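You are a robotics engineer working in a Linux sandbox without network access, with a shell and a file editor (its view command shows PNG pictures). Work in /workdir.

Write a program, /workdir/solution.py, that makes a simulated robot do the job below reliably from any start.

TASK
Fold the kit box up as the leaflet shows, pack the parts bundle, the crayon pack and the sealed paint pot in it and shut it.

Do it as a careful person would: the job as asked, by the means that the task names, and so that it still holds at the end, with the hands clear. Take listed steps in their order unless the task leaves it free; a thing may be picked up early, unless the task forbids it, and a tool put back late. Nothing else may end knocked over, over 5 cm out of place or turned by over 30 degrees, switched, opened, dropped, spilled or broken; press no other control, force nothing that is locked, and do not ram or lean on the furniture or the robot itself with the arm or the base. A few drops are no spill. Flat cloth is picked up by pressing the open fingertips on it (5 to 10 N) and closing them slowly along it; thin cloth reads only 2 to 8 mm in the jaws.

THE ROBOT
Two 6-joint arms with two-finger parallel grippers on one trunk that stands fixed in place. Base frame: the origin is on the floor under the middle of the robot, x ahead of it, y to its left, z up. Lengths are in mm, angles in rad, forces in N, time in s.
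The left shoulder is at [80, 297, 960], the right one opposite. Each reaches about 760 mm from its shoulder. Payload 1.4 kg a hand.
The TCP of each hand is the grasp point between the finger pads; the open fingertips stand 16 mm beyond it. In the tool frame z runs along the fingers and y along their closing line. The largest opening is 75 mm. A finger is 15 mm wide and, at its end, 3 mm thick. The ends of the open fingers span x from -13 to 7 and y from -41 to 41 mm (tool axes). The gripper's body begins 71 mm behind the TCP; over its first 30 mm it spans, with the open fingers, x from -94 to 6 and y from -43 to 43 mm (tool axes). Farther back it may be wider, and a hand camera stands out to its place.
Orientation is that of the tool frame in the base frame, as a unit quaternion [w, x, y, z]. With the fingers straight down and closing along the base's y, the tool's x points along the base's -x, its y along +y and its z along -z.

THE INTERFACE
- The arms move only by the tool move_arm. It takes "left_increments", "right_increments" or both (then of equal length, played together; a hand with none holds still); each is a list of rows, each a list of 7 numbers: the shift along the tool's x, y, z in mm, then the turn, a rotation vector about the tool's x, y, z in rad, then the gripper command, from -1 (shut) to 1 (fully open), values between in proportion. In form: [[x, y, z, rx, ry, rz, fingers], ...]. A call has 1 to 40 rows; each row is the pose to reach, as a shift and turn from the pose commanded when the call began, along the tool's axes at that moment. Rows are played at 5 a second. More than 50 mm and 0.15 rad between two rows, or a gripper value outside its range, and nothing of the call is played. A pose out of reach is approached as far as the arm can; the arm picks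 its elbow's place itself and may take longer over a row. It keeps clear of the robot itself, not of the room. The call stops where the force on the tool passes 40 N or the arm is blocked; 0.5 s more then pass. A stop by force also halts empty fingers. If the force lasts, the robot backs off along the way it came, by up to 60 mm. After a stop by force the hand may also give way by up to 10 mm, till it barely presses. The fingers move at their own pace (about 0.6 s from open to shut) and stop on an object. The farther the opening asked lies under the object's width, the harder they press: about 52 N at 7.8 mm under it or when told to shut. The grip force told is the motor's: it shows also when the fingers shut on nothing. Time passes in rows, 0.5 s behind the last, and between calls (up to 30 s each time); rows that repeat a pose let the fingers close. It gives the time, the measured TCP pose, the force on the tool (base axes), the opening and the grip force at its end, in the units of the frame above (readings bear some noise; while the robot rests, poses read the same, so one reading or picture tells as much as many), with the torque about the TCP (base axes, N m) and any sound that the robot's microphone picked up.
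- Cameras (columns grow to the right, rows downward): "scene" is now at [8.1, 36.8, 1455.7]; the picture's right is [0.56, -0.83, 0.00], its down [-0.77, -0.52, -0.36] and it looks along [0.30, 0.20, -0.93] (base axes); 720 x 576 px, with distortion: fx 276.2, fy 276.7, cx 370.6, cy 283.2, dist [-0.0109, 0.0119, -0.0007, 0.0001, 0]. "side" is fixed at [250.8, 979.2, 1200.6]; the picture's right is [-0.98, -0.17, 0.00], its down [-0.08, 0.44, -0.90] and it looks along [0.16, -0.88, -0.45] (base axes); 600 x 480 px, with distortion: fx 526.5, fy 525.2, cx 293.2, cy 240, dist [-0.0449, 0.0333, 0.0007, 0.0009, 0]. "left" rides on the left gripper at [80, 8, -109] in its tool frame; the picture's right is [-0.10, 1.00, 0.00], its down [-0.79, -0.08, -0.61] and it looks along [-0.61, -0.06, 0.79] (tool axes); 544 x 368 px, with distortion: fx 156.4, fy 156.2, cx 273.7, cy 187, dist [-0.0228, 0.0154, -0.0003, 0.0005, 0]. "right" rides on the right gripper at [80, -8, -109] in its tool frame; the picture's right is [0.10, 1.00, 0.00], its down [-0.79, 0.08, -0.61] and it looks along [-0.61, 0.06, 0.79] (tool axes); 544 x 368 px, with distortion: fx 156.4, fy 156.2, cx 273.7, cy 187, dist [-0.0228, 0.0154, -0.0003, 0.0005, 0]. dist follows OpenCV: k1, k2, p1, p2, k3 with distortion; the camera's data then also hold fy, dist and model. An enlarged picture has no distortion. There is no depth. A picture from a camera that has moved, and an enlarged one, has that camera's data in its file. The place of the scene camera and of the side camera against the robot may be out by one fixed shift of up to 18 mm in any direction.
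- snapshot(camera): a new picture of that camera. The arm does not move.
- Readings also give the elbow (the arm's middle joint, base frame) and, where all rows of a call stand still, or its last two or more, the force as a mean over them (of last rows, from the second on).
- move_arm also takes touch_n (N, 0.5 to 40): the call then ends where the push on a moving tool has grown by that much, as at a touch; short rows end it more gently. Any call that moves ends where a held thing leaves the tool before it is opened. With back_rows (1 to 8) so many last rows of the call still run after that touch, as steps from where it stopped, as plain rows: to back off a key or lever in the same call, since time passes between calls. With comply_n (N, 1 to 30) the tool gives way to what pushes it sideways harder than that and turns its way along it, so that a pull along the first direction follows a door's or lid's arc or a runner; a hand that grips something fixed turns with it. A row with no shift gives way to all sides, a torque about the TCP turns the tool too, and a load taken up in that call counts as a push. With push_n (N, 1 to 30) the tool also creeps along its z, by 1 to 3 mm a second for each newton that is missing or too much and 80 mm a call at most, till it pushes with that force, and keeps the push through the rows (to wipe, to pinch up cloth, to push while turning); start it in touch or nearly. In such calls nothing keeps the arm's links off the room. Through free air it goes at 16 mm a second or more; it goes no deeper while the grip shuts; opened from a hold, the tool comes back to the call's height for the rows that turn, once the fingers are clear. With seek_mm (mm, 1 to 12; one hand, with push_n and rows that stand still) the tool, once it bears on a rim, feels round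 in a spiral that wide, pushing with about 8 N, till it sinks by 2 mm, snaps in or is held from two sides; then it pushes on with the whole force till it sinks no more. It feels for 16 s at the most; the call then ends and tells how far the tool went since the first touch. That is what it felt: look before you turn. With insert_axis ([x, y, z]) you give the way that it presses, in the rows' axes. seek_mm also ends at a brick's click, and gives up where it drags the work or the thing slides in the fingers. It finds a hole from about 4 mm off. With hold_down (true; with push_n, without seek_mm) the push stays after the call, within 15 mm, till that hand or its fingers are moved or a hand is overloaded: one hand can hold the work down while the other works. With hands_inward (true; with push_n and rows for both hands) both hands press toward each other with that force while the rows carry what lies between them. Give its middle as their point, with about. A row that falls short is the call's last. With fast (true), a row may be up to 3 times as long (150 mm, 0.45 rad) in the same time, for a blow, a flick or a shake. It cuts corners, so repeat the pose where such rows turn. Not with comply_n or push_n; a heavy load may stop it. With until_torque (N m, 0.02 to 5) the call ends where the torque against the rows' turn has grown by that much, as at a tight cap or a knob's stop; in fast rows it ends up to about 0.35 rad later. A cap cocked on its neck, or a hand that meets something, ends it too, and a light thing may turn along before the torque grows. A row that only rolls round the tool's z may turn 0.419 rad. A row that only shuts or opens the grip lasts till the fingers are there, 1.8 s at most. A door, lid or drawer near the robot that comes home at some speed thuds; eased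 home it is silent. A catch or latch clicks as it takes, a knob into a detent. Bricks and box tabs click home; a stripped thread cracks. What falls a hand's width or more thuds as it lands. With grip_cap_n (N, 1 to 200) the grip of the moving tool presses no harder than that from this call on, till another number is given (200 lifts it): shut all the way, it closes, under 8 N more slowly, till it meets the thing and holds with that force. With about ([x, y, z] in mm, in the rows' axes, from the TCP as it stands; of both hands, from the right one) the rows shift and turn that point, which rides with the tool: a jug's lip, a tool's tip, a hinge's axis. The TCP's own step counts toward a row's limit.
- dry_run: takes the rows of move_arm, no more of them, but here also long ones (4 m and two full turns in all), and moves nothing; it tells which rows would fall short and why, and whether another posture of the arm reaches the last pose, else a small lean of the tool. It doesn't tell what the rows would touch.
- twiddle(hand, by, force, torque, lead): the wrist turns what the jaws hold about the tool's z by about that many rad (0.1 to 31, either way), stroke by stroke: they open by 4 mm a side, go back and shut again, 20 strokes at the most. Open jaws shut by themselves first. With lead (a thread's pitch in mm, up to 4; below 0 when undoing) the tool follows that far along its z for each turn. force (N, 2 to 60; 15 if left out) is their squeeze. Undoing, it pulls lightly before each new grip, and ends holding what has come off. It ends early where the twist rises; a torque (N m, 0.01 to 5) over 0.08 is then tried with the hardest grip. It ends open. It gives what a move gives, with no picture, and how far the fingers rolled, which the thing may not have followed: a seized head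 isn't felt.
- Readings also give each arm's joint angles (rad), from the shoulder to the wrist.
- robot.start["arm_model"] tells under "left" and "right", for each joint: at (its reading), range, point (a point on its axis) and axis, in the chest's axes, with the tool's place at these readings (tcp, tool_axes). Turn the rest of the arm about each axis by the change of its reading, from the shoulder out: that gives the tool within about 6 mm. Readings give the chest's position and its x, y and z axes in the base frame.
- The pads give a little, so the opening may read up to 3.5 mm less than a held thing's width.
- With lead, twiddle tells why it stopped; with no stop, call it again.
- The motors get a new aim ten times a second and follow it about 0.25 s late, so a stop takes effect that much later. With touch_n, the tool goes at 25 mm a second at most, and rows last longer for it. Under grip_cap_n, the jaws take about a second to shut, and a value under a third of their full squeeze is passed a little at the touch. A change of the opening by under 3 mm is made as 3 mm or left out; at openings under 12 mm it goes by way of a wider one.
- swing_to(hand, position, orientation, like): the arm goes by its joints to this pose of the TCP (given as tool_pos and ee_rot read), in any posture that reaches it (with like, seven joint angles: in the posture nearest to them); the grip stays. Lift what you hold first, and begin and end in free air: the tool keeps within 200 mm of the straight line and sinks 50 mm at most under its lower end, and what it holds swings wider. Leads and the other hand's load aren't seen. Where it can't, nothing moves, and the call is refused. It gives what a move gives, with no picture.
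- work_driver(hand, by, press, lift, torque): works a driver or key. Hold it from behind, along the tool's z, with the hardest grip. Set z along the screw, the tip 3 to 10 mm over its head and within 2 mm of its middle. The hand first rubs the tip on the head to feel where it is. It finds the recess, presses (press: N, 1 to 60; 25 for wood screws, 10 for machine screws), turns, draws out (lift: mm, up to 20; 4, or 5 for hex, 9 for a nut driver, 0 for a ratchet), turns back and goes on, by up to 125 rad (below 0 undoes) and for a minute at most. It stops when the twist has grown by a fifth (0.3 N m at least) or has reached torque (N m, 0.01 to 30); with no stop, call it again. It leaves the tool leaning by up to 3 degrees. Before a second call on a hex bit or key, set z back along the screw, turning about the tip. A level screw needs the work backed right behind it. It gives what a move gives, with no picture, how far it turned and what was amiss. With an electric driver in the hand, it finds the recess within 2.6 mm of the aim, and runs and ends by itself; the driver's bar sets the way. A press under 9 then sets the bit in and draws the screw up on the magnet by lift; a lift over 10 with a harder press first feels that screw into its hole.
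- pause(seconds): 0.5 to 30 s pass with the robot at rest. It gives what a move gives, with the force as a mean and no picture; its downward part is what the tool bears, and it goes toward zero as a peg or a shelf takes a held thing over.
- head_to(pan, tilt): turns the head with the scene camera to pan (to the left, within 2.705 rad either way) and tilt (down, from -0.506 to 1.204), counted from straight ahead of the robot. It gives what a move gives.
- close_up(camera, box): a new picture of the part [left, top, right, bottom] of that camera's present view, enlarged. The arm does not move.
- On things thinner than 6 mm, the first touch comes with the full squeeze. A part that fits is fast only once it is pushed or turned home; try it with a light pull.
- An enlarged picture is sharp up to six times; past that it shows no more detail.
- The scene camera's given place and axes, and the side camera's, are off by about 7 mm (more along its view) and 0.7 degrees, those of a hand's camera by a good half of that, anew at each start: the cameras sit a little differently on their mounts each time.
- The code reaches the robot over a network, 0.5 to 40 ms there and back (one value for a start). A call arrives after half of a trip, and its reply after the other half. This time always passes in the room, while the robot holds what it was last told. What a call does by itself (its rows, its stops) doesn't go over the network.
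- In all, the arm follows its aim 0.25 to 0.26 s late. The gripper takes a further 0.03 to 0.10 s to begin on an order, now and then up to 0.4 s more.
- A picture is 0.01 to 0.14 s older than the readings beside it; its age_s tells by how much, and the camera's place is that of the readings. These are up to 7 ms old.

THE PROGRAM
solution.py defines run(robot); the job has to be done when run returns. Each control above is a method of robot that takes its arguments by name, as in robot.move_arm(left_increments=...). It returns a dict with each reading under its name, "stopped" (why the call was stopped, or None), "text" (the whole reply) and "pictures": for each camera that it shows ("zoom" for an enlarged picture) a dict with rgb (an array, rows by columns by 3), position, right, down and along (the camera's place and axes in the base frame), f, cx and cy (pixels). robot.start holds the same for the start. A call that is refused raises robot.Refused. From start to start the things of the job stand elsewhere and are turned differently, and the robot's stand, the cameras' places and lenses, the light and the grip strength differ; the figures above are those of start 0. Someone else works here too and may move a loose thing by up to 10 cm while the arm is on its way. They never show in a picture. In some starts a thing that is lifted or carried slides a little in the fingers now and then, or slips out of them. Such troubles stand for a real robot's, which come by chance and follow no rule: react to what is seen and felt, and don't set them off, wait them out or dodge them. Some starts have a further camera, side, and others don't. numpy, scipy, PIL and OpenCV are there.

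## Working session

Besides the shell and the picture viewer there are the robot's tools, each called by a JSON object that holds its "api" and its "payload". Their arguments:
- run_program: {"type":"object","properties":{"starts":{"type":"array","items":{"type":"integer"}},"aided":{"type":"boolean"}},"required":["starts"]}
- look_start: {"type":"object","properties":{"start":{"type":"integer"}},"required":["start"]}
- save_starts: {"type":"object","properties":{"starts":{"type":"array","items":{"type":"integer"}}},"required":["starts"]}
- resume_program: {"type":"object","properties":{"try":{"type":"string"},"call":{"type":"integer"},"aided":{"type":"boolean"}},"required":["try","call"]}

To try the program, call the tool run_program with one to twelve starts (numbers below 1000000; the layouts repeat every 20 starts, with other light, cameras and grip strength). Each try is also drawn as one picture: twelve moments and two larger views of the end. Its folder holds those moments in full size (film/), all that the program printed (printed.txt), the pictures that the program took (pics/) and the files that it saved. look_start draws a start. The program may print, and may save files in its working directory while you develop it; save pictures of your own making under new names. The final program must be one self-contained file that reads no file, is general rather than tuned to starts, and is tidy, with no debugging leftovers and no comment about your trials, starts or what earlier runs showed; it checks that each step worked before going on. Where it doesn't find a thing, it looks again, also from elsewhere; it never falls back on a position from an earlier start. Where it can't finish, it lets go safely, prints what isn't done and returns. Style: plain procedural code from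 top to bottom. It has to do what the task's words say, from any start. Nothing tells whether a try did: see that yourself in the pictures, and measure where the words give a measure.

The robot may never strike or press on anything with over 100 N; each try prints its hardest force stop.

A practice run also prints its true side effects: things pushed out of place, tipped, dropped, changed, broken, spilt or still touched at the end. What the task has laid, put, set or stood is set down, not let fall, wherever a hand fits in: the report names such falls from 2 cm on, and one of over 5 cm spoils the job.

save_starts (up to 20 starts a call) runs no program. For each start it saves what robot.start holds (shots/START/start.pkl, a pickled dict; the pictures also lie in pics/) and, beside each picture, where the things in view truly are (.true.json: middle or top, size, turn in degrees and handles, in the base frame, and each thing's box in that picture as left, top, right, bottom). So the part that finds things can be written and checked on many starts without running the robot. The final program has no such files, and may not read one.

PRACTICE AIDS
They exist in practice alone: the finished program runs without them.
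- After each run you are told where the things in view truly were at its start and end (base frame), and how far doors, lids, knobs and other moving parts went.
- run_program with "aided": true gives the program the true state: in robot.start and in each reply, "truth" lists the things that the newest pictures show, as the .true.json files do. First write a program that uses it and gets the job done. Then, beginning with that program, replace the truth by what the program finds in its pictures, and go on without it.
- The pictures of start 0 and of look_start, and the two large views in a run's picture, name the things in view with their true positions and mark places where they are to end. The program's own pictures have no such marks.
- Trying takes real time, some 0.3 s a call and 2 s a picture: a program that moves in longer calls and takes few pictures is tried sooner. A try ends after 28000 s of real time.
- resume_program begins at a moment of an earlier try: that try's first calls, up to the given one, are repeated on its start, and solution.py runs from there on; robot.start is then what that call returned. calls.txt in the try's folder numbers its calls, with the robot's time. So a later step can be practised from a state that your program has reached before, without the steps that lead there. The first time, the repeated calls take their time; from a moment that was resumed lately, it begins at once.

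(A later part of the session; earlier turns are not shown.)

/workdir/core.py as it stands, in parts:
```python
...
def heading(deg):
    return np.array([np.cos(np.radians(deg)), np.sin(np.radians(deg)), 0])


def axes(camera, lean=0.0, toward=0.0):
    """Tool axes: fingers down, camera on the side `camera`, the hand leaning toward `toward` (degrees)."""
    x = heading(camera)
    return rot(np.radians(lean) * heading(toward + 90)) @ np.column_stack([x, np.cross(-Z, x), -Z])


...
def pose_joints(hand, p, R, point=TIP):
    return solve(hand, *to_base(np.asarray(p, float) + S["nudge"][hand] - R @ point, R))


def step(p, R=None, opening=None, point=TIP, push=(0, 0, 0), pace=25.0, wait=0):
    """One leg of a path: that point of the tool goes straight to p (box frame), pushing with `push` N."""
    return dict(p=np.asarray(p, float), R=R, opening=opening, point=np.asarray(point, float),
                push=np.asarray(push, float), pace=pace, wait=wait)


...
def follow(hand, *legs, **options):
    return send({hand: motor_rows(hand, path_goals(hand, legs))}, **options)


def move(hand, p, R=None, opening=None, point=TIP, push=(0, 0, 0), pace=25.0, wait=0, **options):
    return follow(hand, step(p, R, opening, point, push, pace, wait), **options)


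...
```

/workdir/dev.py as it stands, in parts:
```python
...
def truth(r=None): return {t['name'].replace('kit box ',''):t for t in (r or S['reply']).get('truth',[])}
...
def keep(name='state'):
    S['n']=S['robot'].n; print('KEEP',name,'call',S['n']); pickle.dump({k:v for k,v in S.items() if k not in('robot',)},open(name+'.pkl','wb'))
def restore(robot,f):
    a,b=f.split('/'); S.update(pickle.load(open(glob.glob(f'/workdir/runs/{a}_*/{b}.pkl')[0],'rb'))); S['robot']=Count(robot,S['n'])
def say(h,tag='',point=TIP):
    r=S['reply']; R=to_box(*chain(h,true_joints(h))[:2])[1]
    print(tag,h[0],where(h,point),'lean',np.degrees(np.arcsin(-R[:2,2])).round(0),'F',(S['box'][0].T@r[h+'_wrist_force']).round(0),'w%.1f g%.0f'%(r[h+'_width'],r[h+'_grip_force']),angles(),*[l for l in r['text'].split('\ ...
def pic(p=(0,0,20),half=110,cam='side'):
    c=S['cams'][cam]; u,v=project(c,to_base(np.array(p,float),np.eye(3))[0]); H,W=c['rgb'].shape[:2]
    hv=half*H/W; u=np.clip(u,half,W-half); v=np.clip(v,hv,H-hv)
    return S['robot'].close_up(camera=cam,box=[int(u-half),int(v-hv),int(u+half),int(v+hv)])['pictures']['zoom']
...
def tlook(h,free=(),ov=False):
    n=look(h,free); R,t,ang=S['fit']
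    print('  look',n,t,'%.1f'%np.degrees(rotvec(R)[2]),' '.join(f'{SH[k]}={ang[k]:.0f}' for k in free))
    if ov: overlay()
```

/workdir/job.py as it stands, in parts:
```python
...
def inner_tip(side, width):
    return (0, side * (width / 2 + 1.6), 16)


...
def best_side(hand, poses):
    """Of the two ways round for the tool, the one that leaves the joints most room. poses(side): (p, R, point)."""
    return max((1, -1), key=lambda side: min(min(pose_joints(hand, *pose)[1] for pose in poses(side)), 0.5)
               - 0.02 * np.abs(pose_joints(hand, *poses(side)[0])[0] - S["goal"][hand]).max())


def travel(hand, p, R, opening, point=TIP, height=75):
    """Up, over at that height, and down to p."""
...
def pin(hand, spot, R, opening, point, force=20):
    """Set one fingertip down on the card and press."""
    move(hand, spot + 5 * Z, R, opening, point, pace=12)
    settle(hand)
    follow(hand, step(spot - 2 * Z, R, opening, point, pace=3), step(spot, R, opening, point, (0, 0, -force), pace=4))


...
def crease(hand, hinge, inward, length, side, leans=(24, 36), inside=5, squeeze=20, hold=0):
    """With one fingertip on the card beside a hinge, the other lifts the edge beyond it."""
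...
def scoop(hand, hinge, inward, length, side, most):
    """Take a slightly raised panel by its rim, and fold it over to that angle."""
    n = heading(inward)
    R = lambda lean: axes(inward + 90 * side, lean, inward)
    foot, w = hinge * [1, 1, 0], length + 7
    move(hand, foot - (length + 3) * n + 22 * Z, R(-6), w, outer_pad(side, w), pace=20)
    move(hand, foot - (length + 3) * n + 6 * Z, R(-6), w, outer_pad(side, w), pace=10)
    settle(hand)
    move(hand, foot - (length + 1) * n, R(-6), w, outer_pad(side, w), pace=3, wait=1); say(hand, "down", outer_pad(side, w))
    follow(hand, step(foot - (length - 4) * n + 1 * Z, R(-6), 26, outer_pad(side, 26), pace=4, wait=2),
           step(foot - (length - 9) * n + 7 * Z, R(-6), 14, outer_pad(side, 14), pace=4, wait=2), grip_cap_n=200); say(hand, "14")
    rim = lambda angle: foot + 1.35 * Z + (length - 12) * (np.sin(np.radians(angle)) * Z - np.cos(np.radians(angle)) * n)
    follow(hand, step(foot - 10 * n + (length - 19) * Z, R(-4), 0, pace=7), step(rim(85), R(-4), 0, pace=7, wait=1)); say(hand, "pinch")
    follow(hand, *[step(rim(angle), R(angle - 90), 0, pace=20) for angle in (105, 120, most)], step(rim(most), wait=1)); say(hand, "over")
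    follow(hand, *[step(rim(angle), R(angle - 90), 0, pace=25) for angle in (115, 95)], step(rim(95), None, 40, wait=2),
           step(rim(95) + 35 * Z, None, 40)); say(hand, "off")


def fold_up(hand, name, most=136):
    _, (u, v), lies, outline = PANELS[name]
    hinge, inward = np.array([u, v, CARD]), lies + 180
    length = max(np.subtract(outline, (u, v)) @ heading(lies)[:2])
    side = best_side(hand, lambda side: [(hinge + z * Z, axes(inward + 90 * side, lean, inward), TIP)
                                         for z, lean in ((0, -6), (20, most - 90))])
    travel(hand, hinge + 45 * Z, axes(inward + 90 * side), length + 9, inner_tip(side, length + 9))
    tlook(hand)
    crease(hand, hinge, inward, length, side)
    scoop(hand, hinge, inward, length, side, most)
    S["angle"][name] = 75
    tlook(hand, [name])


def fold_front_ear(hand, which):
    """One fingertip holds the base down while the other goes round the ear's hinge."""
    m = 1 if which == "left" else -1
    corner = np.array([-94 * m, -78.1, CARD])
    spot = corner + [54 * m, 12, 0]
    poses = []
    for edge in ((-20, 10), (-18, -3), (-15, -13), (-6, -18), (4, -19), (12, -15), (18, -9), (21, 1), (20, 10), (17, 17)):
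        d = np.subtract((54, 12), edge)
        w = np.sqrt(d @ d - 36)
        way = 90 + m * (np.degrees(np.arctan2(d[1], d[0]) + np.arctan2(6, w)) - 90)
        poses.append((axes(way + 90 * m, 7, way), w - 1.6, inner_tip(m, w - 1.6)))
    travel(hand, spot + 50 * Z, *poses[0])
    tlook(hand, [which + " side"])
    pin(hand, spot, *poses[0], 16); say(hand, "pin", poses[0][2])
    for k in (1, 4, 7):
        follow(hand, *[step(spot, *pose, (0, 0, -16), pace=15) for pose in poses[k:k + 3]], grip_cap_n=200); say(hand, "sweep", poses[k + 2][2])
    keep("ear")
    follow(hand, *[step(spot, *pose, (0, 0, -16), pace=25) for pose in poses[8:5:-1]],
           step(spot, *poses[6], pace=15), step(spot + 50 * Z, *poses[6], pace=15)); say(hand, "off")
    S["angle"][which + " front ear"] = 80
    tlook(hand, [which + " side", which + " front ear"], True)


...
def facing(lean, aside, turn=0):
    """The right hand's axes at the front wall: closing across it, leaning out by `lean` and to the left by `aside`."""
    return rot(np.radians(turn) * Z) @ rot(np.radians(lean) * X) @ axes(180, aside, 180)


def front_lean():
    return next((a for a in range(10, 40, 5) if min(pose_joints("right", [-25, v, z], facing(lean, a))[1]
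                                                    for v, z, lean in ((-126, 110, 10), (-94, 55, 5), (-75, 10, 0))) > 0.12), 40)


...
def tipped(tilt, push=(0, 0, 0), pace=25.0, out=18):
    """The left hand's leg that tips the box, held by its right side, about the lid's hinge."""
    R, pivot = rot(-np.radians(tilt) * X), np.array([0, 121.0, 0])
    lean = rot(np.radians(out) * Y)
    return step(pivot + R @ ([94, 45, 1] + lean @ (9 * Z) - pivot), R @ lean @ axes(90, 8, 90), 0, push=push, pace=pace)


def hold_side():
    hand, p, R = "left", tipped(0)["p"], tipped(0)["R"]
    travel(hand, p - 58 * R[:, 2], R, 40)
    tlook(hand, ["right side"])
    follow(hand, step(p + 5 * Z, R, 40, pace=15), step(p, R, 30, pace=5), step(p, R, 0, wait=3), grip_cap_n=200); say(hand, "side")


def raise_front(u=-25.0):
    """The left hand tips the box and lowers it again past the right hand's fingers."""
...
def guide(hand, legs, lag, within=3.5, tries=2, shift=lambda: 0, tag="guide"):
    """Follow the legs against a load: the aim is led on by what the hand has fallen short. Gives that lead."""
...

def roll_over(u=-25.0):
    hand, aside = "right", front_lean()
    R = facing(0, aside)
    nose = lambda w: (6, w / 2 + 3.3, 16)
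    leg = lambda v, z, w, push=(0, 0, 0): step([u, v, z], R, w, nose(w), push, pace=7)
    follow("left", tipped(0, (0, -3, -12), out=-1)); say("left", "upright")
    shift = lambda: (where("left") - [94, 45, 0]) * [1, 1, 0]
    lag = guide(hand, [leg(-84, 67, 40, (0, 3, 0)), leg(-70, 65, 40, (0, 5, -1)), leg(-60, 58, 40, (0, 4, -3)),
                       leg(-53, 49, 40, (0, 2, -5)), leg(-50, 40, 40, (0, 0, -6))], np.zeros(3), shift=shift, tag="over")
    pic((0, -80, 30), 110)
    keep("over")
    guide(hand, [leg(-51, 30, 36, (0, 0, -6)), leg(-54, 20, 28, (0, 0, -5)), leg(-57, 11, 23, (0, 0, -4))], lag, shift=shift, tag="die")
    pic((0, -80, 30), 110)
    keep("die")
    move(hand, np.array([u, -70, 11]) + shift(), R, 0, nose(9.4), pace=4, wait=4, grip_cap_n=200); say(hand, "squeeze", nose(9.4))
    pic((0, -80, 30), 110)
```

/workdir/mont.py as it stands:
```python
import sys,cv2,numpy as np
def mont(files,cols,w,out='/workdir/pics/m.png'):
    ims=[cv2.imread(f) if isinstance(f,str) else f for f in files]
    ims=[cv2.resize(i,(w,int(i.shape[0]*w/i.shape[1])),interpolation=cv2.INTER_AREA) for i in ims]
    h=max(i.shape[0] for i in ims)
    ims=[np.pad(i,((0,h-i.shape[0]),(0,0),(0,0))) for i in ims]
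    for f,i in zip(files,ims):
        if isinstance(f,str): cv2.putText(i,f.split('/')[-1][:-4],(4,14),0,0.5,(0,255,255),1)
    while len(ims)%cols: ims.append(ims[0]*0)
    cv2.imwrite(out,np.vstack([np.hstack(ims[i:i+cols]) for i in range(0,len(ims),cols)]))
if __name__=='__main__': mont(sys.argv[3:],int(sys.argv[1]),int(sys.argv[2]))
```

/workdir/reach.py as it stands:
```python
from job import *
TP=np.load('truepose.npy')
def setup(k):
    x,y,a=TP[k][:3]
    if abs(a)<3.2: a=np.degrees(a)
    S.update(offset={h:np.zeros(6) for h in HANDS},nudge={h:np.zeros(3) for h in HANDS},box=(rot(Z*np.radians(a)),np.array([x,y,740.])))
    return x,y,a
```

View /workdir/pics/m.png

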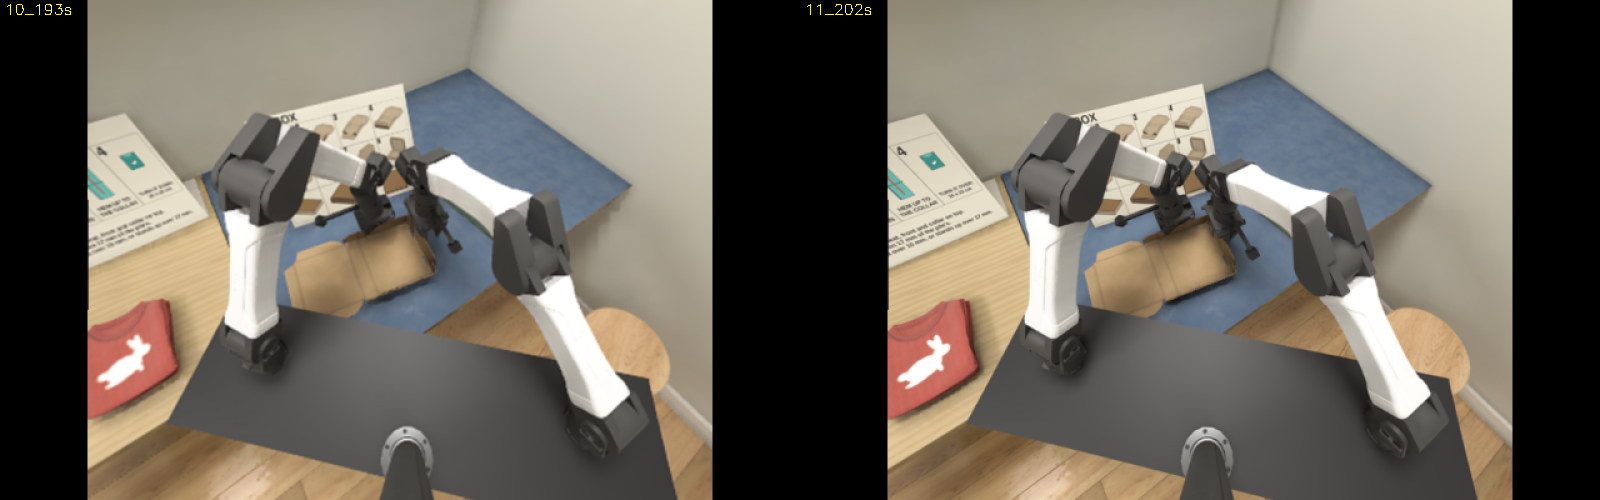

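```bash
cd /workdir; cat > r1.py <<'E'
from reach import *
for k in range(20):
    x,y,a=setup(k)
    out=[]
    for lean in (8,22,30):
      o=[]
      for t,ou in ((0,18),(32,18),(0,0)):
        R,pivot=rot(-np.radians(t)*X),np.array([0,121.,0]); L=rot(np.radians(ou)*Y)
        o.append(pose_joints('left',pivot+R@([94,58,10]-pivot),R@L@axes(90,lean,90))[1])
      out.append(np.round(o,2).tolist())
    print(k,int(x),int(y),int(a),out)
E
python3 r1.py
```

```text
0 359 255 22 [[0.46, 0.29, 0.81], [0.52, 0.11, 0.7], [0.54, -0.03, 0.64]]
1 347 184 36 [[0.69, 0.72, 0.99], [0.88, 0.56, 0.81], [0.93, 0.43, 0.72]]
2 421 122 71 [[0.99, 0.51, 1.08], [0.86, 0.29, 0.78], [0.7, 0.19, 0.62]]
3 323 157 62 [[0.83, 0.36, 0.68], [0.59, 0.2, 0.43], [0.46, 0.12, 0.29]]
4 431 137 53 [[0.7, 0.83, 0.98], [1.05, 0.64, 1.0], [0.98, 0.54, 0.85]]
5 299 150 25 [[0.73, 0.62, 0.88], [0.89, 0.46, 0.72], [0.94, 0.33, 0.65]]
6 406 192 52 [[0.7, 0.78, 1.03], [0.98, 0.56, 0.9], [0.95, 0.43, 0.78]]
7 380 55 28 [[0.54, 0.79, 0.91], [0.85, 0.57, 1.13], [0.95, 0.44, 1.0]]
8 392 165 43 [[0.66, 0.78, 1.02], [0.92, 0.55, 0.94], [0.94, 0.42, 0.82]]
9 341 170 47 [[0.82, 0.76, 0.88], [0.94, 0.55, 0.67], [0.83, 0.41, 0.55]]
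10 403 273 19 [[0.24, 0.08, 0.73], [0.29, -0.09, 0.63], [0.31, -0.24, 0.57]]
11 335 210 39 [[0.71, 0.64, 0.92], [0.88, 0.49, 0.76], [0.94, 0.37, 0.68]]
12 363 231 12 [[0.39, 0.2, 0.74], [0.43, 0.04, 0.63], [0.44, -0.09, 0.56]]
13 333 202 69 [[0.83, 0.38, 0.66], [0.6, 0.24, 0.41], [0.47, 0.17, 0.28]]
14 376 249 68 [[0.87, 0.68, 0.88], [0.88, 0.54, 0.65], [0.76, 0.43, 0.52]]
15 390 109 18 [[0.36, 0.58, 0.86], [0.57, 0.56, 1.04], [0.69, 0.43, 1.01]]
16 310 93 24 [[0.71, 0.78, 1.02], [0.93, 0.55, 0.82], [0.93, 0.41, 0.71]]
17 367 93 31 [[0.61, 0.78, 0.99], [0.88, 0.55, 1.0], [0.94, 0.42, 0.88]]
18 376 121 35 [[0.63, 0.78, 1.0], [0.89, 0.55, 0.97], [0.94, 0.42, 0.85]]
19 365 97 20 [[0.49, 0.74, 0.93], [0.71, 0.55, 1.12], [0.83, 0.42, 1.02]]
```

```bash
cd /workdir; python3 - <<'E'
s=open('job.py').read()
s=s.replace("([94, 45, 1] + lean @ (9 * Z) - pivot), R @ lean @ axes(90, 8, 90)","([94, 54, 1] + lean @ (10 * Z) - pivot), R @ lean @ axes(90, 22, 90)")
s=s.replace("[94, 45, 0]","[94, 54, 0]")
s=s.replace("[leg(-84, 67, 40, (0, 3, 0)), leg(-70, 65, 40, (0, 5, -1)), leg(-60, 58, 40, (0, 4, -3)),","[leg(-84, 71, 40, (0, 3, 1)), leg(-70, 69, 40, (0, 7, 0)), leg(-60, 61, 40, (0, 6, -3)),")
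s=s.replace("leg(-53, 49, 40, (0, 2, -5))","leg(-52, 51, 40, (0, 3, -5))")
open('job.py','w').write(s)
E
cat > solution.py <<'E'
import sys; sys.path.insert(0,'/workdir')
from job import *
def run(robot):
    restore(robot,'034/ears')
    hold_side(); raise_front()
    if truth()['front wall']['now']>40: roll_over()
    keep()
E
```

```text
(no output)
```

{"api": "resume_program", "payload": {"try": "034_start18", "call": 98, "aided": true}}

```text
start 18: the program ran to its end; ended at 196 s after 37 calls; force stops 0; side effects: kit box inner is still touched; kit box right side is still touched; picture: runs/046_start18/film.png
truly, at the start (base frame, mm): kit box middle [376.0, 122.0, 741.0], turned 35.0 degrees; parts bundle middle [658.0, -39.0, 755.0], turned -37.0 degrees; kit box inside top [375.0, 123.0, 743.0], turned 35.0 degrees; crayon pack middle [610.0, -103.0, 755.0], turned -37.0 degrees; sealed paint pot middle [563.0, -168.0, 759.0], turned -37.0 degrees; kit box left side middle [284.0, 57.0, 741.0], turned to 0.0 degrees (shut 90.0, open 0.0); kit box left front ear middle [342.0, -25.0, 741.0], turned to 0.0 degrees (shut 90.0, open 0.0); kit box back wall middle [319.0, 204.0, 741.0], turned to -0.0 degrees (shut 90.0, open 0.0); kit box left back ear middle [227.0, 139.0, 741.0], turned to 0.0 degrees (shut 90.0, open 0.0); kit box front wall middle [434.0, 40.0, 741.0], turned to -0.0 degrees (shut 90.0, open 0.0); kit box wall top middle [446.0, 22.0, 741.0], turned to 0.0 degrees (shut 90.0, open 0.0); kit box right side middle [468.0, 187.0, 741.0], turned to 0.0 degrees (shut 90.0, open 0.0); kit box inner wall middle [459.0, 4.0, 741.0], turned to 0.0 degrees (shut 90.0, open 0.0); kit box lid middle [264.0, 282.0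, 741.0], turned to 0.0 degrees (shut 90.0, open 0.0); kit box right back ear middle [411.0, 268.0, 741.0], turned to 0.0 degrees (shut 90.0, open 0.0); kit box left lid wing middle [178.0, 225.0, 741.0], turned to 0.0 degrees (shut 90.0, open 0.0)
truly, at the end (base frame, mm): kit box middle [383.0, 123.0, 741.0], turned 34.0 degrees; parts bundle middle [658.0, -39.0, 755.0], turned -37.0 degrees; kit box inside top [382.0, 124.0, 743.0], turned 34.0 degrees; crayon pack middle [610.0, -103.0, 755.0], turned -37.0 degrees; sealed paint pot middle [563.0, -168.0, 759.0], turned -37.0 degrees; kit box inner wall middle [417.0, 73.0, 785.0], turned to 4.2 degrees (shut 90.0, open 0.0); kit box wall top middle [429.0, 55.0, 779.0], turned to 77.6 degrees (shut 90.0, open 0.0); kit box right back ear middle [405.0, 258.0, 760.0], turned to -1.5 degrees (shut 90.0, open 0.0); kit box front wall middle [430.0, 54.0, 760.0], turned to 84.9 degrees (shut 90.0, open 0.0); kit box right side middle [461.0, 175.0, 760.0], turned to 92.0 degrees (shut 90.0, open 0.0); kit box left front ear middle [356.0, 22.0, 764.0], turned to 117.3 degrees (shut 90.0, open 0.0); kit box right front ear middle [486.0, 97.0, 759.0], turned to 89.3 degrees (shut 90.0, open 0.0); kit box back wall middle [327.0, 206.0, 741.0], turned to 0.1 degrees (shut 90.0, open 0.0); kit box left side middle [302.0, 68.0, 760.0], turned to 75.7 degrees (shut 90.0, open 0.0); kit box right lid wing middle [358.0, 345.0, 742.0], turned to 1.1 degrees (shut 90.0, open 0.0); kit box lid middle [274.0, 284.0, 742.0], turned to -0.1 degrees (shut 90.0, open 0.0)
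truly, parts that move: kit box left side turns from 90 (shut) to 0 (open) degrees: 0 at the start, 0 to 79.6 on the way, 75.7 at the end; kit box left front ear turns from 90 (shut) to 0 (open) degrees: 0 at the start, 0 to 130.9 on the way, 117.3 at the end; kit box back wall turns from 90 (shut) to 0 (open) degrees: -0 at the start, -0 to 14.3 on the way, 0.1 at the end; kit box left back ear turns from 90 (shut) to 0 (open) degrees: 0 at the start, -0.4 to 0 on the way, -0.4 at the end; kit box front wall turns from 90 (shut) to 0 (open) degrees: -0 at the start, -0 to 92.1 on the way, 84.9 at the end; kit box wall top turns from 90 (shut) to 0 (open) degrees: 0 at the start, 0 to 77.6 on the way, 77.6 at the end; kit box right side turns from 90 (shut) to 0 (open) degrees: 0 at the start, 0 to 92.4 on the way, 92 at the end; kit box inner wall turns from 90 (shut) to 0 (open) degrees: 0 at the start, 0 to 12.4 on the way, 4.2 at the end
11 LID=10 box 375,139,802 32 t25
lower r [ -25.6 -122.7   90.9] lean [-10.  -9.] F [-2. -4.  2.] w0.0 g42 RS=84 FW=15 WT=9 IW=7 BW=9 LID=7 box 373,137,793 30 t20
lower r [ -23.8 -109.1   76.1] lean [-10.  -8.] F [-8. -4.  2.] w0.0 g42 RS=78 RFE=76 FW=47 BW=4 LID=4 box 379,130,769 32 t11
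lower r [-25.  -92.9  55.2] lean [-11.  -6.] F [-4. -3.  1.] w0.0 g42 RS=75 LFE=83 RFE=85 FW=77 BW=1 LID=1 box 384,122,748 34 t3
down l [99.2 48.5  9.4] lean [16. 23.] F [-2.  4.  9.] w2.3 g58  box 383,123,746 34 t2
KEEP raised call 114
upright l [95.7 48.3 11.5] lean [-1. 23.] F [ 6. -1.  7.] w2.3 g58 RS=92 RFE=89 FW=79 WT=6 box 384,122,743 34 t1
over [ 0. -8. -2.] r [-23.7 -81.6  72.8] lean [-10.  -1.] F [-3. -2. -3.] w39.9 g0 LFE=89 FW=89 WT=5 IW=4 box 384,122,744 34 t1
over [ 1. -3.  0.] r [-24.7 -86.3  70.7] lean [-10.  -2.] F [10.  1. -0.] w39.9 g0 FW=87 box 384,122,742 34 t1
over [ 1. -5.  0.] r [-25.4 -71.3  68.9] lean [-10.  -3.] F [-11.  -6.   0.] w39.5 g0 LFE=93 FW=91 WT=12 IW=9 box 383,122,742 34 t0
over [ 2. -4.  1.] r [-25.9 -71.7  67.9] lean [-10.  -3.] F [-7. -4.  1.] w39.5 g0 
over [ 1.  3. -3.] r [-25.1 -67.9  64.4] lean [-9. -3.] F [-14.  -6.   5.] w39.5 g0 WT=16 IW=12 box 383,123,741 34 t0
over [ 1.  1. -3.] r [-25.3 -66.1  63.8] lean [-9. -3.] F [ 1. -4.  8.] w39.5 g0 LFE=95 RFE=91 WT=18
over [-1. 15. -2.] r [-22.7 -72.1  52.7] lean [-9. -0.] F [-9. -4.  8.] w39.5 g0 WT=22 IW=10
over [-2. 13. -1.] r [-22.2 -69.9  52.3] lean [-10.   1.] F [-2. -5. 10.] w39.5 g0 LFE=97 RFE=96 WT=24
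over [-2. 15. -6.] r [-21.9 -70.1  45.8] lean [-10.   4.] F [ 5. -3. 16.] w39.5 g0 LFE=103 RFE=101 WT=38
over [-2. 11. -2.] r [-22.1 -65.7  41.9] lean [-10.   5.] F [-5. -5. 14.] w39.5 g0 LS=70 LFE=114 RFE=106 WT=56
KEEP over call 126
die [ -2.   8. -10.] r [-22.3 -64.5  39.5] lean [-11.   6.] F [ 0. -7. 18.] w35.0 g0 LS=73 LFE=121 RFE=112 WT=64
die [-2.  7. -8.] r [-22.3 -63.4  38.3] lean [-11.   6.] F [ 2. -5. 20.] w35.0 g0 LS=75 LFE=125 RFE=114 WT=69 IW=7
die [ -1.   4. -17.] r [-22.3 -63.1  36.5] lean [-11.   6.] F [ 1. -5. 25.] w27.4 g0 LS=78 LFE=128 WT=73
die [ -1.   4. -16.] r [-22.2 -63.   36.2] lean [-11.   6.] F [-1. -4. 25.] w27.4 g0 IW=5
die [ -2.   1. -24.] r [-22.  -63.8  35.4] lean [-12.   5.] F [-4. -5. 25.] w22.4 g0 LS=79 LFE=130 WT=76
die [ -2.   2. -26.] r [-21.5 -64.   36.8] lean [-12.   5.] F [ 1. -4. 22.] w22.4 g0 
KEEP die call 133
squeeze r [-21.1 -71.7  40.7] lean [-11.  -1.] F [-3.  1.  7.] w0.0 g44 LS=76 LFE=117 RFE=89 FW=85 WT=78
KEEP state call 135
```

```bash
cd /workdir; python3 mont.py 3 640 $(ls runs/046_start18/pics/*zoom.png | tail -3)
```

```text
(no output)
```

View /workdir/pics/m.png

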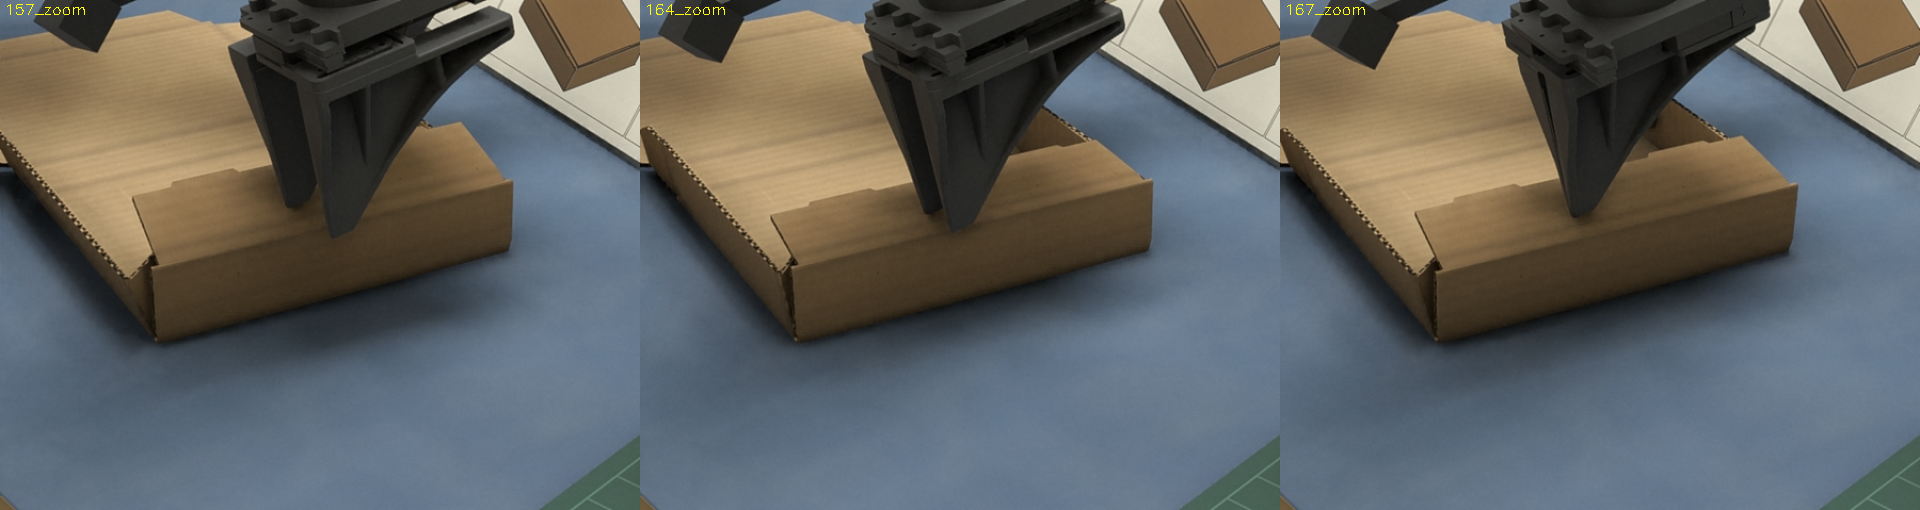

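```bash
cd /workdir
cat > solution.py <<'E'
import sys; sys.path.insert(0,'/workdir')
from job import *
def run(robot):
    restore(robot,'022/cal')
    hand,name='left','right side'
    fold_up(hand,name)
    _, (u, v), lies, outline = PANELS[name]
    hinge, inward = np.array([u, v, CARD]), lies + 180
    length=37.2; n=heading(inward); foot=hinge*[1,1,0]
    side = best_side(hand, lambda side: [(hinge + z * Z, axes(inward + 90 * side, lean, inward), TIP) for z, lean in ((0, -6), (20, 46))])
    R = lambda lean: axes(inward + 90 * side, lean, inward)
    rim = lambda angle: foot + 1.35 * Z + (length - 16) * (np.sin(np.radians(angle)) * Z - np.cos(np.radians(angle)) * n)
    for hold,most in ((1,136),(5,136),(10,136),(20,136),(2,148)):
        follow(hand, step(rim(85)+20*Z,R(-4),40), step(rim(85),R(-4),40), step(rim(85),R(-4),0,wait=3), *[step(rim(a),R(a-90),0,pace=20) for a in (105,120,most)])
        S['reply']=S['robot'].pause(seconds=hold); say(hand,f'hold {hold}')
        follow(hand, *[step(rim(a),R(a-90),0,pace=25) for a in (115,95)], step(rim(95),None,40,wait=2), step(rim(95)+30*Z,None,40)); say(hand,'off')
        print(truth()[name]['now']); S['reply']=S['robot'].pause(seconds=3); print(truth()[name]['now'])
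    S['reply']=S['robot'].pause(seconds=20); print(truth()[name]['now'])
E
```

```text
(no output)
```

{"api": "resume_program", "payload": {"try": "022_start18", "call": 24, "aided": true}}

```text
start 18: the program ran to its end; ended at 189 s after 44 calls; force stops 0; side effects: none; picture: runs/047_start18/film.png
truly, at the start (base frame, mm): kit box middle [376.0, 122.0, 741.0], turned 35.0 degrees; parts bundle middle [658.0, -39.0, 755.0], turned -37.0 degrees; kit box inside top [375.0, 123.0, 743.0], turned 35.0 degrees; crayon pack middle [610.0, -103.0, 755.0], turned -37.0 degrees; sealed paint pot middle [563.0, -168.0, 759.0], turned -37.0 degrees; kit box left side middle [284.0, 57.0, 741.0], turned to 0.0 degrees (shut 90.0, open 0.0); kit box left front ear middle [342.0, -25.0, 741.0], turned to 0.0 degrees (shut 90.0, open 0.0); kit box back wall middle [319.0, 204.0, 741.0], turned to -0.0 degrees (shut 90.0, open 0.0); kit box left back ear middle [227.0, 139.0, 741.0], turned to 0.0 degrees (shut 90.0, open 0.0); kit box front wall middle [434.0, 40.0, 741.0], turned to -0.0 degrees (shut 90.0, open 0.0); kit box wall top middle [446.0, 22.0, 741.0], turned to 0.0 degrees (shut 90.0, open 0.0); kit box right side middle [468.0, 187.0, 741.0], turned to 0.0 degrees (shut 90.0, open 0.0); kit box inner wall middle [459.0, 4.0, 741.0], turned to 0.0 degrees (shut 90.0, open 0.0); kit box lid middle [264.0, 282.0, 741.0], turned to 0.0 degrees (shut 90.0, open 0.0); kit box right back ear middle [411.0, 268.0, 741.0], turned to 0.0 degrees (shut 90.0, open 0.0); kit box left lid wing middle [178.0, 225.0, 741.0], turned to 0.0 degrees (shut 90.0, open 0.0)
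truly, at the end (base frame, mm): kit box middle [379.0, 108.0, 742.0], turned 34.0 degrees; parts bundle middle [658.0, -39.0, 755.0], turned -37.0 degrees; kit box inside top [378.0, 109.0, 743.0], turned 34.0 degrees; crayon pack middle [610.0, -103.0, 755.0], turned -37.0 degrees; sealed paint pot middle [563.0, -168.0, 759.0], turned -37.0 degrees; kit box right side middle [459.0, 161.0, 760.0], turned to 85.2 degrees (shut 90.0, open 0.0); kit box right back ear middle [405.0, 245.0, 760.0], turned to -7.4 degrees (shut 90.0, open 0.0); kit box right front ear middle [517.0, 79.0, 760.0], turned to -7.2 degrees (shut 90.0, open 0.0); kit box back wall middle [323.0, 191.0, 742.0], turned to -0.0 degrees (shut 90.0, open 0.0); kit box front wall middle [435.0, 25.0, 742.0], turned to 0.1 degrees (shut 90.0, open 0.0); kit box wall top middle [447.0, 6.0, 742.0], turned to 0.0 degrees (shut 90.0, open 0.0); kit box inner wall middle [459.0, -11.0, 742.0], turned to -0.0 degrees (shut 90.0, open 0.0); kit box right lid wing middle [355.0, 330.0, 742.0], turned to 0.1 degrees (shut 90.0, open 0.0); kit box left side middle [286.0, 45.0, 742.0], turned to 1.1 degrees (shut 90.0, open 0.0); kit box lid middle [270.0, 270.0, 741.0], turned to 0.0 degrees (shut 90.0, open 0.0); box leaflet middle [617.0, 320.0, 873.0], turned -56.0 degrees
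truly, parts that move: kit box left side turns from 90 (shut) to 0 (open) degrees: 0 at the start, 0 to 1.2 on the way, 1.1 at the end; kit box left front ear turns from 90 (shut) to 0 (open) degrees: 0 at the start, 0 to 0.3 on the way, 0.3 at the end; kit box back wall turns from 90 (shut) to 0 (open) degrees: -0 at the start, -0.3 to 0.2 on the way, -0 at the end; kit box left back ear turns from 90 (shut) to 0 (open) degrees: 0 at the start, 0 to 0.2 on the way, 0.2 at the end; kit box front wall turns from 90 (shut) to 0 (open) degrees: -0 at the start, -0 to 0.4 on the way, 0.1 at the end; kit box wall top turns from 90 (shut) to 0 (open) degrees: 0 at the start, 0 to 0 on the way, 0 at the end; kit box right side turns from 90 (shut) to 0 (open) degrees: 0 at the start, 0 to 146.3 on the way, 85.2 at the end; kit box inner wall turns from 90 (shut) to 0 (open) degrees: 0 at the start, 0 to 0 on the way, -0 at the end
  look 103 [ 1.7 -0.5 -1.2] 0.2 
pin l [87.6 -0.6 -2.3] lean [3. 0.] F [-3.  4. 26.] w46.0 g0  box 376,122,741 35 t0
squeeze l [87.8 -1.7 -1.8] lean [3. 1.] F [ 2. -3. 24.] w39.5 g16  box 378,123,741 35 t0
24 l [86.4  0.6 -2.2] lean [-22.   1.] F [ 5. -1. 22.] w35.3 g10 RS=27 box 377,123,741 35 t0
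36 l [88.  -0.3 -1.5] lean [-34.   1.] F [ 4. -3. 25.] w32.7 g16 RS=38
up l [92.6 -2.4 22.9] lean [-36.   0.] F [ 0. -2. -2.] w29.6 g0 RS=14 box 377,122,741 35 t0
down l [132.   -1.2   0.5] lean [6. 0.] F [0. 1. 2.] w43.7 g0 
14 l [115.5  -0.7  14. ] lean [6. 0.] F [ 3. -6. -1.] w15.2 g8 RS=31 box 375,120,742 35 t0
pinch l [93.   1.4 29.5] lean [5. 0.] F [ 5. -4. -2.] w7.6 g17 RS=53 box 362,113,745 35 t2
over l [79.  -1.3 30.4] lean [-48.  -0.] F [-2.  1.  7.] w7.6 g17 RS=106 box 371,116,741 34 t0
off l [93.3  0.3 62.3] lean [-5.  0.] F [-0. -1. -2.] w39.9 g0 RS=54 box 371,115,741 34 t0
  look 103 [-7.4 -1.4  0.3] -0.9 RS=51
hold 1 l [81.8 -2.7 25.3] lean [-48.   0.] F [-0. -1.  5.] w1.9 g58 RS=136 RFE=-2 RBE=-2 box 384,119,741 34 t0
off l [92.9 -0.2 55. ] lean [-5.  0.] F [-1.  0. -4.] w39.9 g0 RS=73 box 378,118,742 33 t0
73.0
73.0
hold 5 l [79.  -2.6 20.4] lean [-46.   0.] F [-0. -0.  3.] w1.9 g58 RS=136 box 379,113,741 35 t0
off l [92.5 -0.4 53.8] lean [-5.  0.] F [ 0.  0. -3.] w39.9 g0 RS=80 box 377,112,742 34 t0
80.1
80.1
hold 10 l [79.1 -2.  19.9] lean [-47.   0.] F [-0. -1.  4.] w2.3 g58 RS=136 box 379,110,741 35 t0
off l [93.  -1.1 52.6] lean [-5.  0.] F [-1.  1. -3.] w39.9 g0 RS=81 box 376,109,741 34 t0
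80.7
80.7
hold 20 l [78.9  0.6 20. ] lean [-47.   0.] F [-0.  1.  4.] w1.9 g58 RS=136 box 380,111,741 34 t0
off l [94.1 -1.3 55.6] lean [-5. -0.] F [ 3. -4. -4.] w39.9 g0 RS=81 box 379,109,741 34 t0
81.2
81.2
hold 2 l [76.6 -2.2 17.5] lean [-58.  -0.] F [-1.  0.  5.] w2.3 g57 RS=146 RFE=-23 RBE=-23 box 383,109,742 34 t0
off l [93.1 -0.8 53.4] lean [-5.  0.] F [-1.  2. -3.] w39.9 g0 RS=85 RFE=-7 RBE=-7 box 379,108,742 34 t0
85.2
85.2
85.2
```

```bash
cd /workdir; head -24 runs/032_start18/printed.txt | cut -c1-150; sed -n 25,42p runs/047_start18/calls.txt | tr '\n' ';'; ls runs/047_start18/film
```

```text
  look 103 [-0.4 -2.1  0.8] -0.1 
pin l [-92.6   2.2   1.8] lean [-3.  0.] F [ 2.  1. 25.] w46.0 g0  box [376.0, 122.0, 741.0] 35.0 t0
squeeze l [-91.    3.    1.8] lean [-3. -0.] F [-1.  1. 24.] w39.1 g16  box [376.0, 121.0, 741.0] 35.0 t0
24 l [-90.3   3.4   0.4] lean [24. -1.] F [-5.  4. 29.] w36.5 g12 LS=30
36 l [-92.7   4.1  -0.3] lean [36. -1.] F [-2.  0. 28.] w33.4 g18 LS=40
   ! stopped in row 4 (left hand): the held thing left the tool; the commanded pose is now the measured one []
up l [-92.   -0.6  10.4] lean [37. -0.] F [-0. -0.  0.] w30.4 g0 LS=15 box [377.0, 122.0, 742.0] 35.0 t0
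down l [-132.8    1.4    2.6] lean [-6.  0.] F [-1.  3.  5.] w44.5 g0 LS=15 box [377.0, 122.0, 741.0] 35.0 t0
14 l [-114.9   -0.    13.6] lean [-6. -0.] F [1. 2. 0.] w16.0 g11 LS=30 box [379.0, 124.0, 741.0] 35.0 t0
pinch l [-93.5  -0.3  31.6] lean [-5.  0.] F [-2.  1. -0.] w1.9 g58 LS=83 box [379.0, 122.0, 742.0] 35.0 t0
over l [-75.5   0.5  22.3] lean [46. -0.] F [-2.  3.  2.] w1.9 g58 LS=135 box [378.0, 120.0, 741.0] 35.0 t0
off l [-91.1  -0.8  60.9] lean [5. 0.] F [ 1. -1. -3.] w39.9 g0 LS=70 box [376.0, 120.0, 741.0] 36.0 t0
  look 81 [ 0.3 -0.   0.5] 0.9 LS=64
  look 73 [ 0.9  0.3 -0.8] 0.0 
pin l [88.5 -0.5 -1.7] lean [3. 0.] F [-4.  4. 27.] w46.0 g0 LS=70
squeeze l [88.5 -1.7 -2.1] lean [3. 0.] F [ 3. -2. 26.] w39.1 g16 LS=70 box [378.0, 121.0, 741.0] 35.0 t0
24 l [86.7  0.  -1.8] lean [-22.   1.] F [ 4. -4. 25.] w35.3 g11 LS=70 RS=28
36 l [87.4 -0.3 -2.3] lean [-34.   1.] F [ 3. -2. 27.] w33.4 g22 LS=70 RS=39 box [378.0, 121.0, 741.0] 36.0 t0
up l [91.4  1.1 20.3] lean [-36.  -0.] F [-0. -0. -3.] w29.6 g0 LS=70 RS=15 box [377.0, 121.0, 741.0] 36.0 t0
down l [130.2   0.8  -0.4] lean [ 6. -0.] F [1. 0. 3.] w43.7 g0 LS=70 RS=15
14 l [114.9  -0.3  12.5] lean [ 6. -0.] F [ 2. -2. -0.] w15.2 g8 LS=70 RS=30 box [375.0, 118.0, 742.0] 35.0 t0
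pinch l [94.3  0.4 30. ] lean [5. 0.] F [ 3. -4.  0.] w2.3 g58 LS=70 RS=83 box [375.0, 118.0, 742.0] 36.0 t0
over l [75.9 -2.1 23.9] lean [-47.   0.] F [-0. -0.  4.] w1.9 g58 LS=69 RS=136 RFE=-1 RBE=-1 box [383.0, 120.0, 741.0] 36.0 t0
off l [91.4  1.4 60.1] lean [-5. -0.] F [ 1. -3. -3.] w39.9 g0 LS=69 RS=70 RFE=-1 RBE=-1 box [381.0, 119.0, 742.0] 35.0 t0
25 42.5 s move_arm;26 43.5 s move_arm;27 43.5 s snapshot;28 44.9 s move_arm;29 45.8 s move_arm;30 46.8 s move_arm;31 47.7 s move_arm;32 49.8 s move_arm;33 51.4 s move_arm;34 53.6 s move_arm;35 54.9 s move_arm;36 56.7 s move_arm;37 58.8 s move_arm;38 59.7 s move_arm;39 60.7 s move_arm;40 61.6 s move_arm;41 62.5 s move_arm;42 63.8 s move_arm;00_0s.png
01_13s.png
02_27s.png
03_43s.png
04_54s.png
05_64s.png
06_78s.png
07_96s.png
08_117s.png
09_148s.png
10_169s.png
11_189s.png
```

```bash
cd /workdir
cat > r1.py <<'E'
from reach import *
for k in range(20):
    x,y,a=setup(k)
    out=[]
    for u,inward in ((-94,0),(94,180)):
      n=heading(inward)
      for v in (0,):
       o=[]
       for side in (1,-1):
        o.append([round(min(pose_joints('left',np.array([u,v,10])+15*n*(l>0),axes(inward+90*side,l,inward))[1] for l in (-6,L)),2) for L in (46,62)])
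       out.append(o)
    print(k,int(x),int(y),int(a),np.array(out).tolist())
E
python3 r1.py
```

```text
0 359 255 22 [[[0.26, -0.08], [-0.17, -0.17]], [[0.13, -0.07], [0.58, 0.37]]]
1 347 184 36 [[[0.45, 0.1], [-0.87, -0.87]], [[-0.47, -0.43], [0.72, 0.51]]]
2 421 122 71 [[[0.5, 0.46], [-1.07, -0.92]], [[-0.92, -0.92], [0.5, 0.19]]]
3 323 157 62 [[[0.74, 0.5], [-0.83, -0.64]], [[-0.77, -0.68], [0.75, 0.51]]]
4 431 137 53 [[[0.39, 0.02], [-1.01, -1.01]], [[-0.94, -1.05], [0.39, 0.39]]]
5 299 150 25 [[[0.51, 0.18], [-0.88, -0.88]], [[-0.44, -0.42], [0.7, 0.51]]]
6 406 192 52 [[[0.42, 0.05], [-1.04, -1.04]], [[-0.74, -0.78], [0.61, 0.47]]]
7 380 55 28 [[[0.19, -0.32], [-0.93, -0.93]], [[-0.63, -0.6], [0.25, 0.25]]]
8 392 165 43 [[[0.37, -0.01], [-0.96, -0.96]], [[-0.63, -0.63], [0.6, 0.48]]]
9 341 170 47 [[[0.62, 0.3], [-1.02, -1.02]], [[-0.83, -0.96], [0.74, 0.46]]]
10 403 273 19 [[[0.08, -0.32], [0.04, -0.2]], [[0.24, 0.08], [0.51, 0.37]]]
11 335 210 39 [[[0.49, 0.15], [-0.86, -0.86]], [[-0.43, -0.4], [0.73, 0.51]]]
12 363 231 12 [[[0.21, -0.14], [0.0, -0.05]], [[0.22, -0.08], [0.57, 0.28]]]
13 333 202 69 [[[0.75, 0.51], [-0.76, -0.67]], [[-0.81, -0.63], [0.74, 0.5]]]
14 376 249 68 [[[0.68, 0.37], [-0.92, -0.92]], [[-0.99, -0.98], [0.73, 0.46]]]
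15 390 109 18 [[[0.07, -0.47], [-0.55, -0.55]], [[-0.21, -0.1], [0.28, 0.28]]]
16 310 93 24 [[[0.46, 0.11], [-0.96, -0.96]], [[-0.59, -0.59], [0.7, 0.48]]]
17 367 93 31 [[[0.32, -0.08], [-0.93, -0.93]], [[-0.61, -0.58], [0.55, 0.49]]]
18 376 121 35 [[[0.34, -0.05], [-0.93, -0.93]], [[-0.6, -0.57], [0.58, 0.49]]]
19 365 97 20 [[[0.19, -0.24], [-0.7, -0.7]], [[-0.34, -0.24], [0.47, 0.47]]]
```

```bash
cd /workdir; python3 - <<'E'
s=open('job.py').read()
i=s.index('def fold_up'); j=s.index('def fold_front_ear')
s=s[:i]+'''def overbend(hand, hinge, inward, length, side, most):
    """With one fingertip on the card, the other presses a standing panel far over, so that it stays upright."""
    spot = hinge + (length + 11) * heading(inward)

    def pose(lean, w):
        return axes(inward + 90 * side, lean, inward), w, inner_tip(side, w)

    def at(angle):
        d = length - 10
        across = length + 11 + d * np.cos(np.radians(angle)) + 1.35 * np.sin(np.radians(angle))
        up = d * np.sin(np.radians(angle)) - 1.35 * np.cos(np.radians(angle)) - 1.35
        return pose(np.degrees(np.arctan2(up, across)), np.hypot(across, up) - 1.6)

    wide = pose(5, min(75, 2 * length + 4))
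    move(hand, spot + 45 * Z, *wide)
    pin(hand, spot, *wide, 22); say(hand, "pin", wide[2])
    follow(hand, *[step(spot, *at(angle), (0, 0, -22), pace=14) for angle in (80, 100, 120, 135, most)],
           step(spot, *at(most), (0, 0, -22), wait=18)); say(hand, "bent", at(most)[2])
    follow(hand, *[step(spot, *at(angle), (0, 0, -22), pace=25) for angle in (125, 100, 80)], step(spot, *wide, (0, 0, -22), wait=1),
           step(spot, *wide, pace=15), step(spot + 48 * Z, *wide, pace=15)); say(hand, "off")


def fold_up(hand, name, most=150):
    _, (u, v), lies, outline = PANELS[name]
    hinge, inward = np.array([u, v, CARD]), lies + 180
    length = max(np.subtract(outline, (u, v)) @ heading(lies)[:2])
    side = best_side(hand, lambda side: [(hinge + z * Z, axes(inward + 90 * side, lean, inward), TIP)
                                         for z, lean in ((0, -6), (20, 38))])
    travel(hand, hinge + 45 * Z, axes(inward + 90 * side), length + 9, inner_tip(side, length + 9))
    tlook(hand)
    crease(hand, hinge, inward, length, side)
    scoop(hand, hinge, inward, length, side, 128)
    S["angle"][name] = 65
    tlook(hand, [name])
    overbend(hand, hinge, inward, length, side, most)
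    S["angle"][name] = 88
    tlook(hand, [name])


'''+s[j:]
s=s.replace("for angle in (105, 120, most)], step(rim(most), wait=1))","for angle in (105, most)], step(rim(most), wait=1))").replace("for angle in (115, 95)]","for angle in (110, 92)]").replace("rim(95)","rim(92)")
s=s.replace('''    keep("ear")
    follow(hand, *[step(spot, *pose, (0, 0, -16), pace=25) for pose in poses[8:5:-1]],''','''    follow(hand, step(spot, *poses[-1], (0, 0, -16), wait=15), *[step(spot, *pose, (0, 0, -16), pace=25) for pose in poses[8:5:-1]],''')
s=s.replace('''which + " front ear"], True)''','''which + " front ear"])''')
i=s.index('def roll_over')
s=s[:i]+'''def roll_over(u=-25.0):
    hand, aside = "right", front_lean()
    R = facing(0, aside)
    nose = lambda w: (6, w / 2 + 3.3, 16)
    leg = lambda v, z, w, push=(0, 0, 0): step([u, v, z], R, w, nose(w), push, pace=7)
    arc = lambda a, force: leg(-82.5 + 33 * np.sin(np.radians(a)), 39 + 33 * np.cos(np.radians(a)), 40,
                               force * np.array([0, np.cos(np.radians(a + 12)), -np.sin(np.radians(a + 12))]))
    follow("left", tipped(0, (0, -4, -12), out=-1)); say("left", "upright")
    lag = guide(hand, [arc(0, 3), arc(20, 6), arc(40, 6.5), arc(60, 6.5), arc(78, 6.5)], np.zeros(3), tries=3, tag="over")
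    pic((0, -80, 30), 110)
    keep("over")
    lag[1] = 0
    guide(hand, [leg(-54, 40, 38, (0, -1, -7)), leg(-54, 30, 34, (0, -1, -7)), leg(-56, 20, 27, (0, 0, -6)), leg(-58, 11, 22, (0, 0, -4))], lag, tag="die")
    pic((0, -80, 30), 110)
    keep("die")
    move(hand, np.array([u, -70, 11]), R, 0, nose(9.4), pace=4, wait=4, grip_cap_n=200); say(hand, "squeeze", nose(9.4))
    pic((0, -80, 30), 110)
'''
open('job.py','w').write(s)
E
cat > solution.py <<'E'
import sys; sys.path.insert(0,'/workdir')
from job import *
def run(robot):
    restore(robot,'022/cal')
    fold_up('left','left side'); fold_up('left','right side'); keep('sides')
    fold_front_ear('left','left'); fold_front_ear('left','right'); keep('ears')
    hold_side(); raise_front()
    if truth()['front wall']['now']>40: roll_over()
    keep()
E
```

```text
(no output)
```

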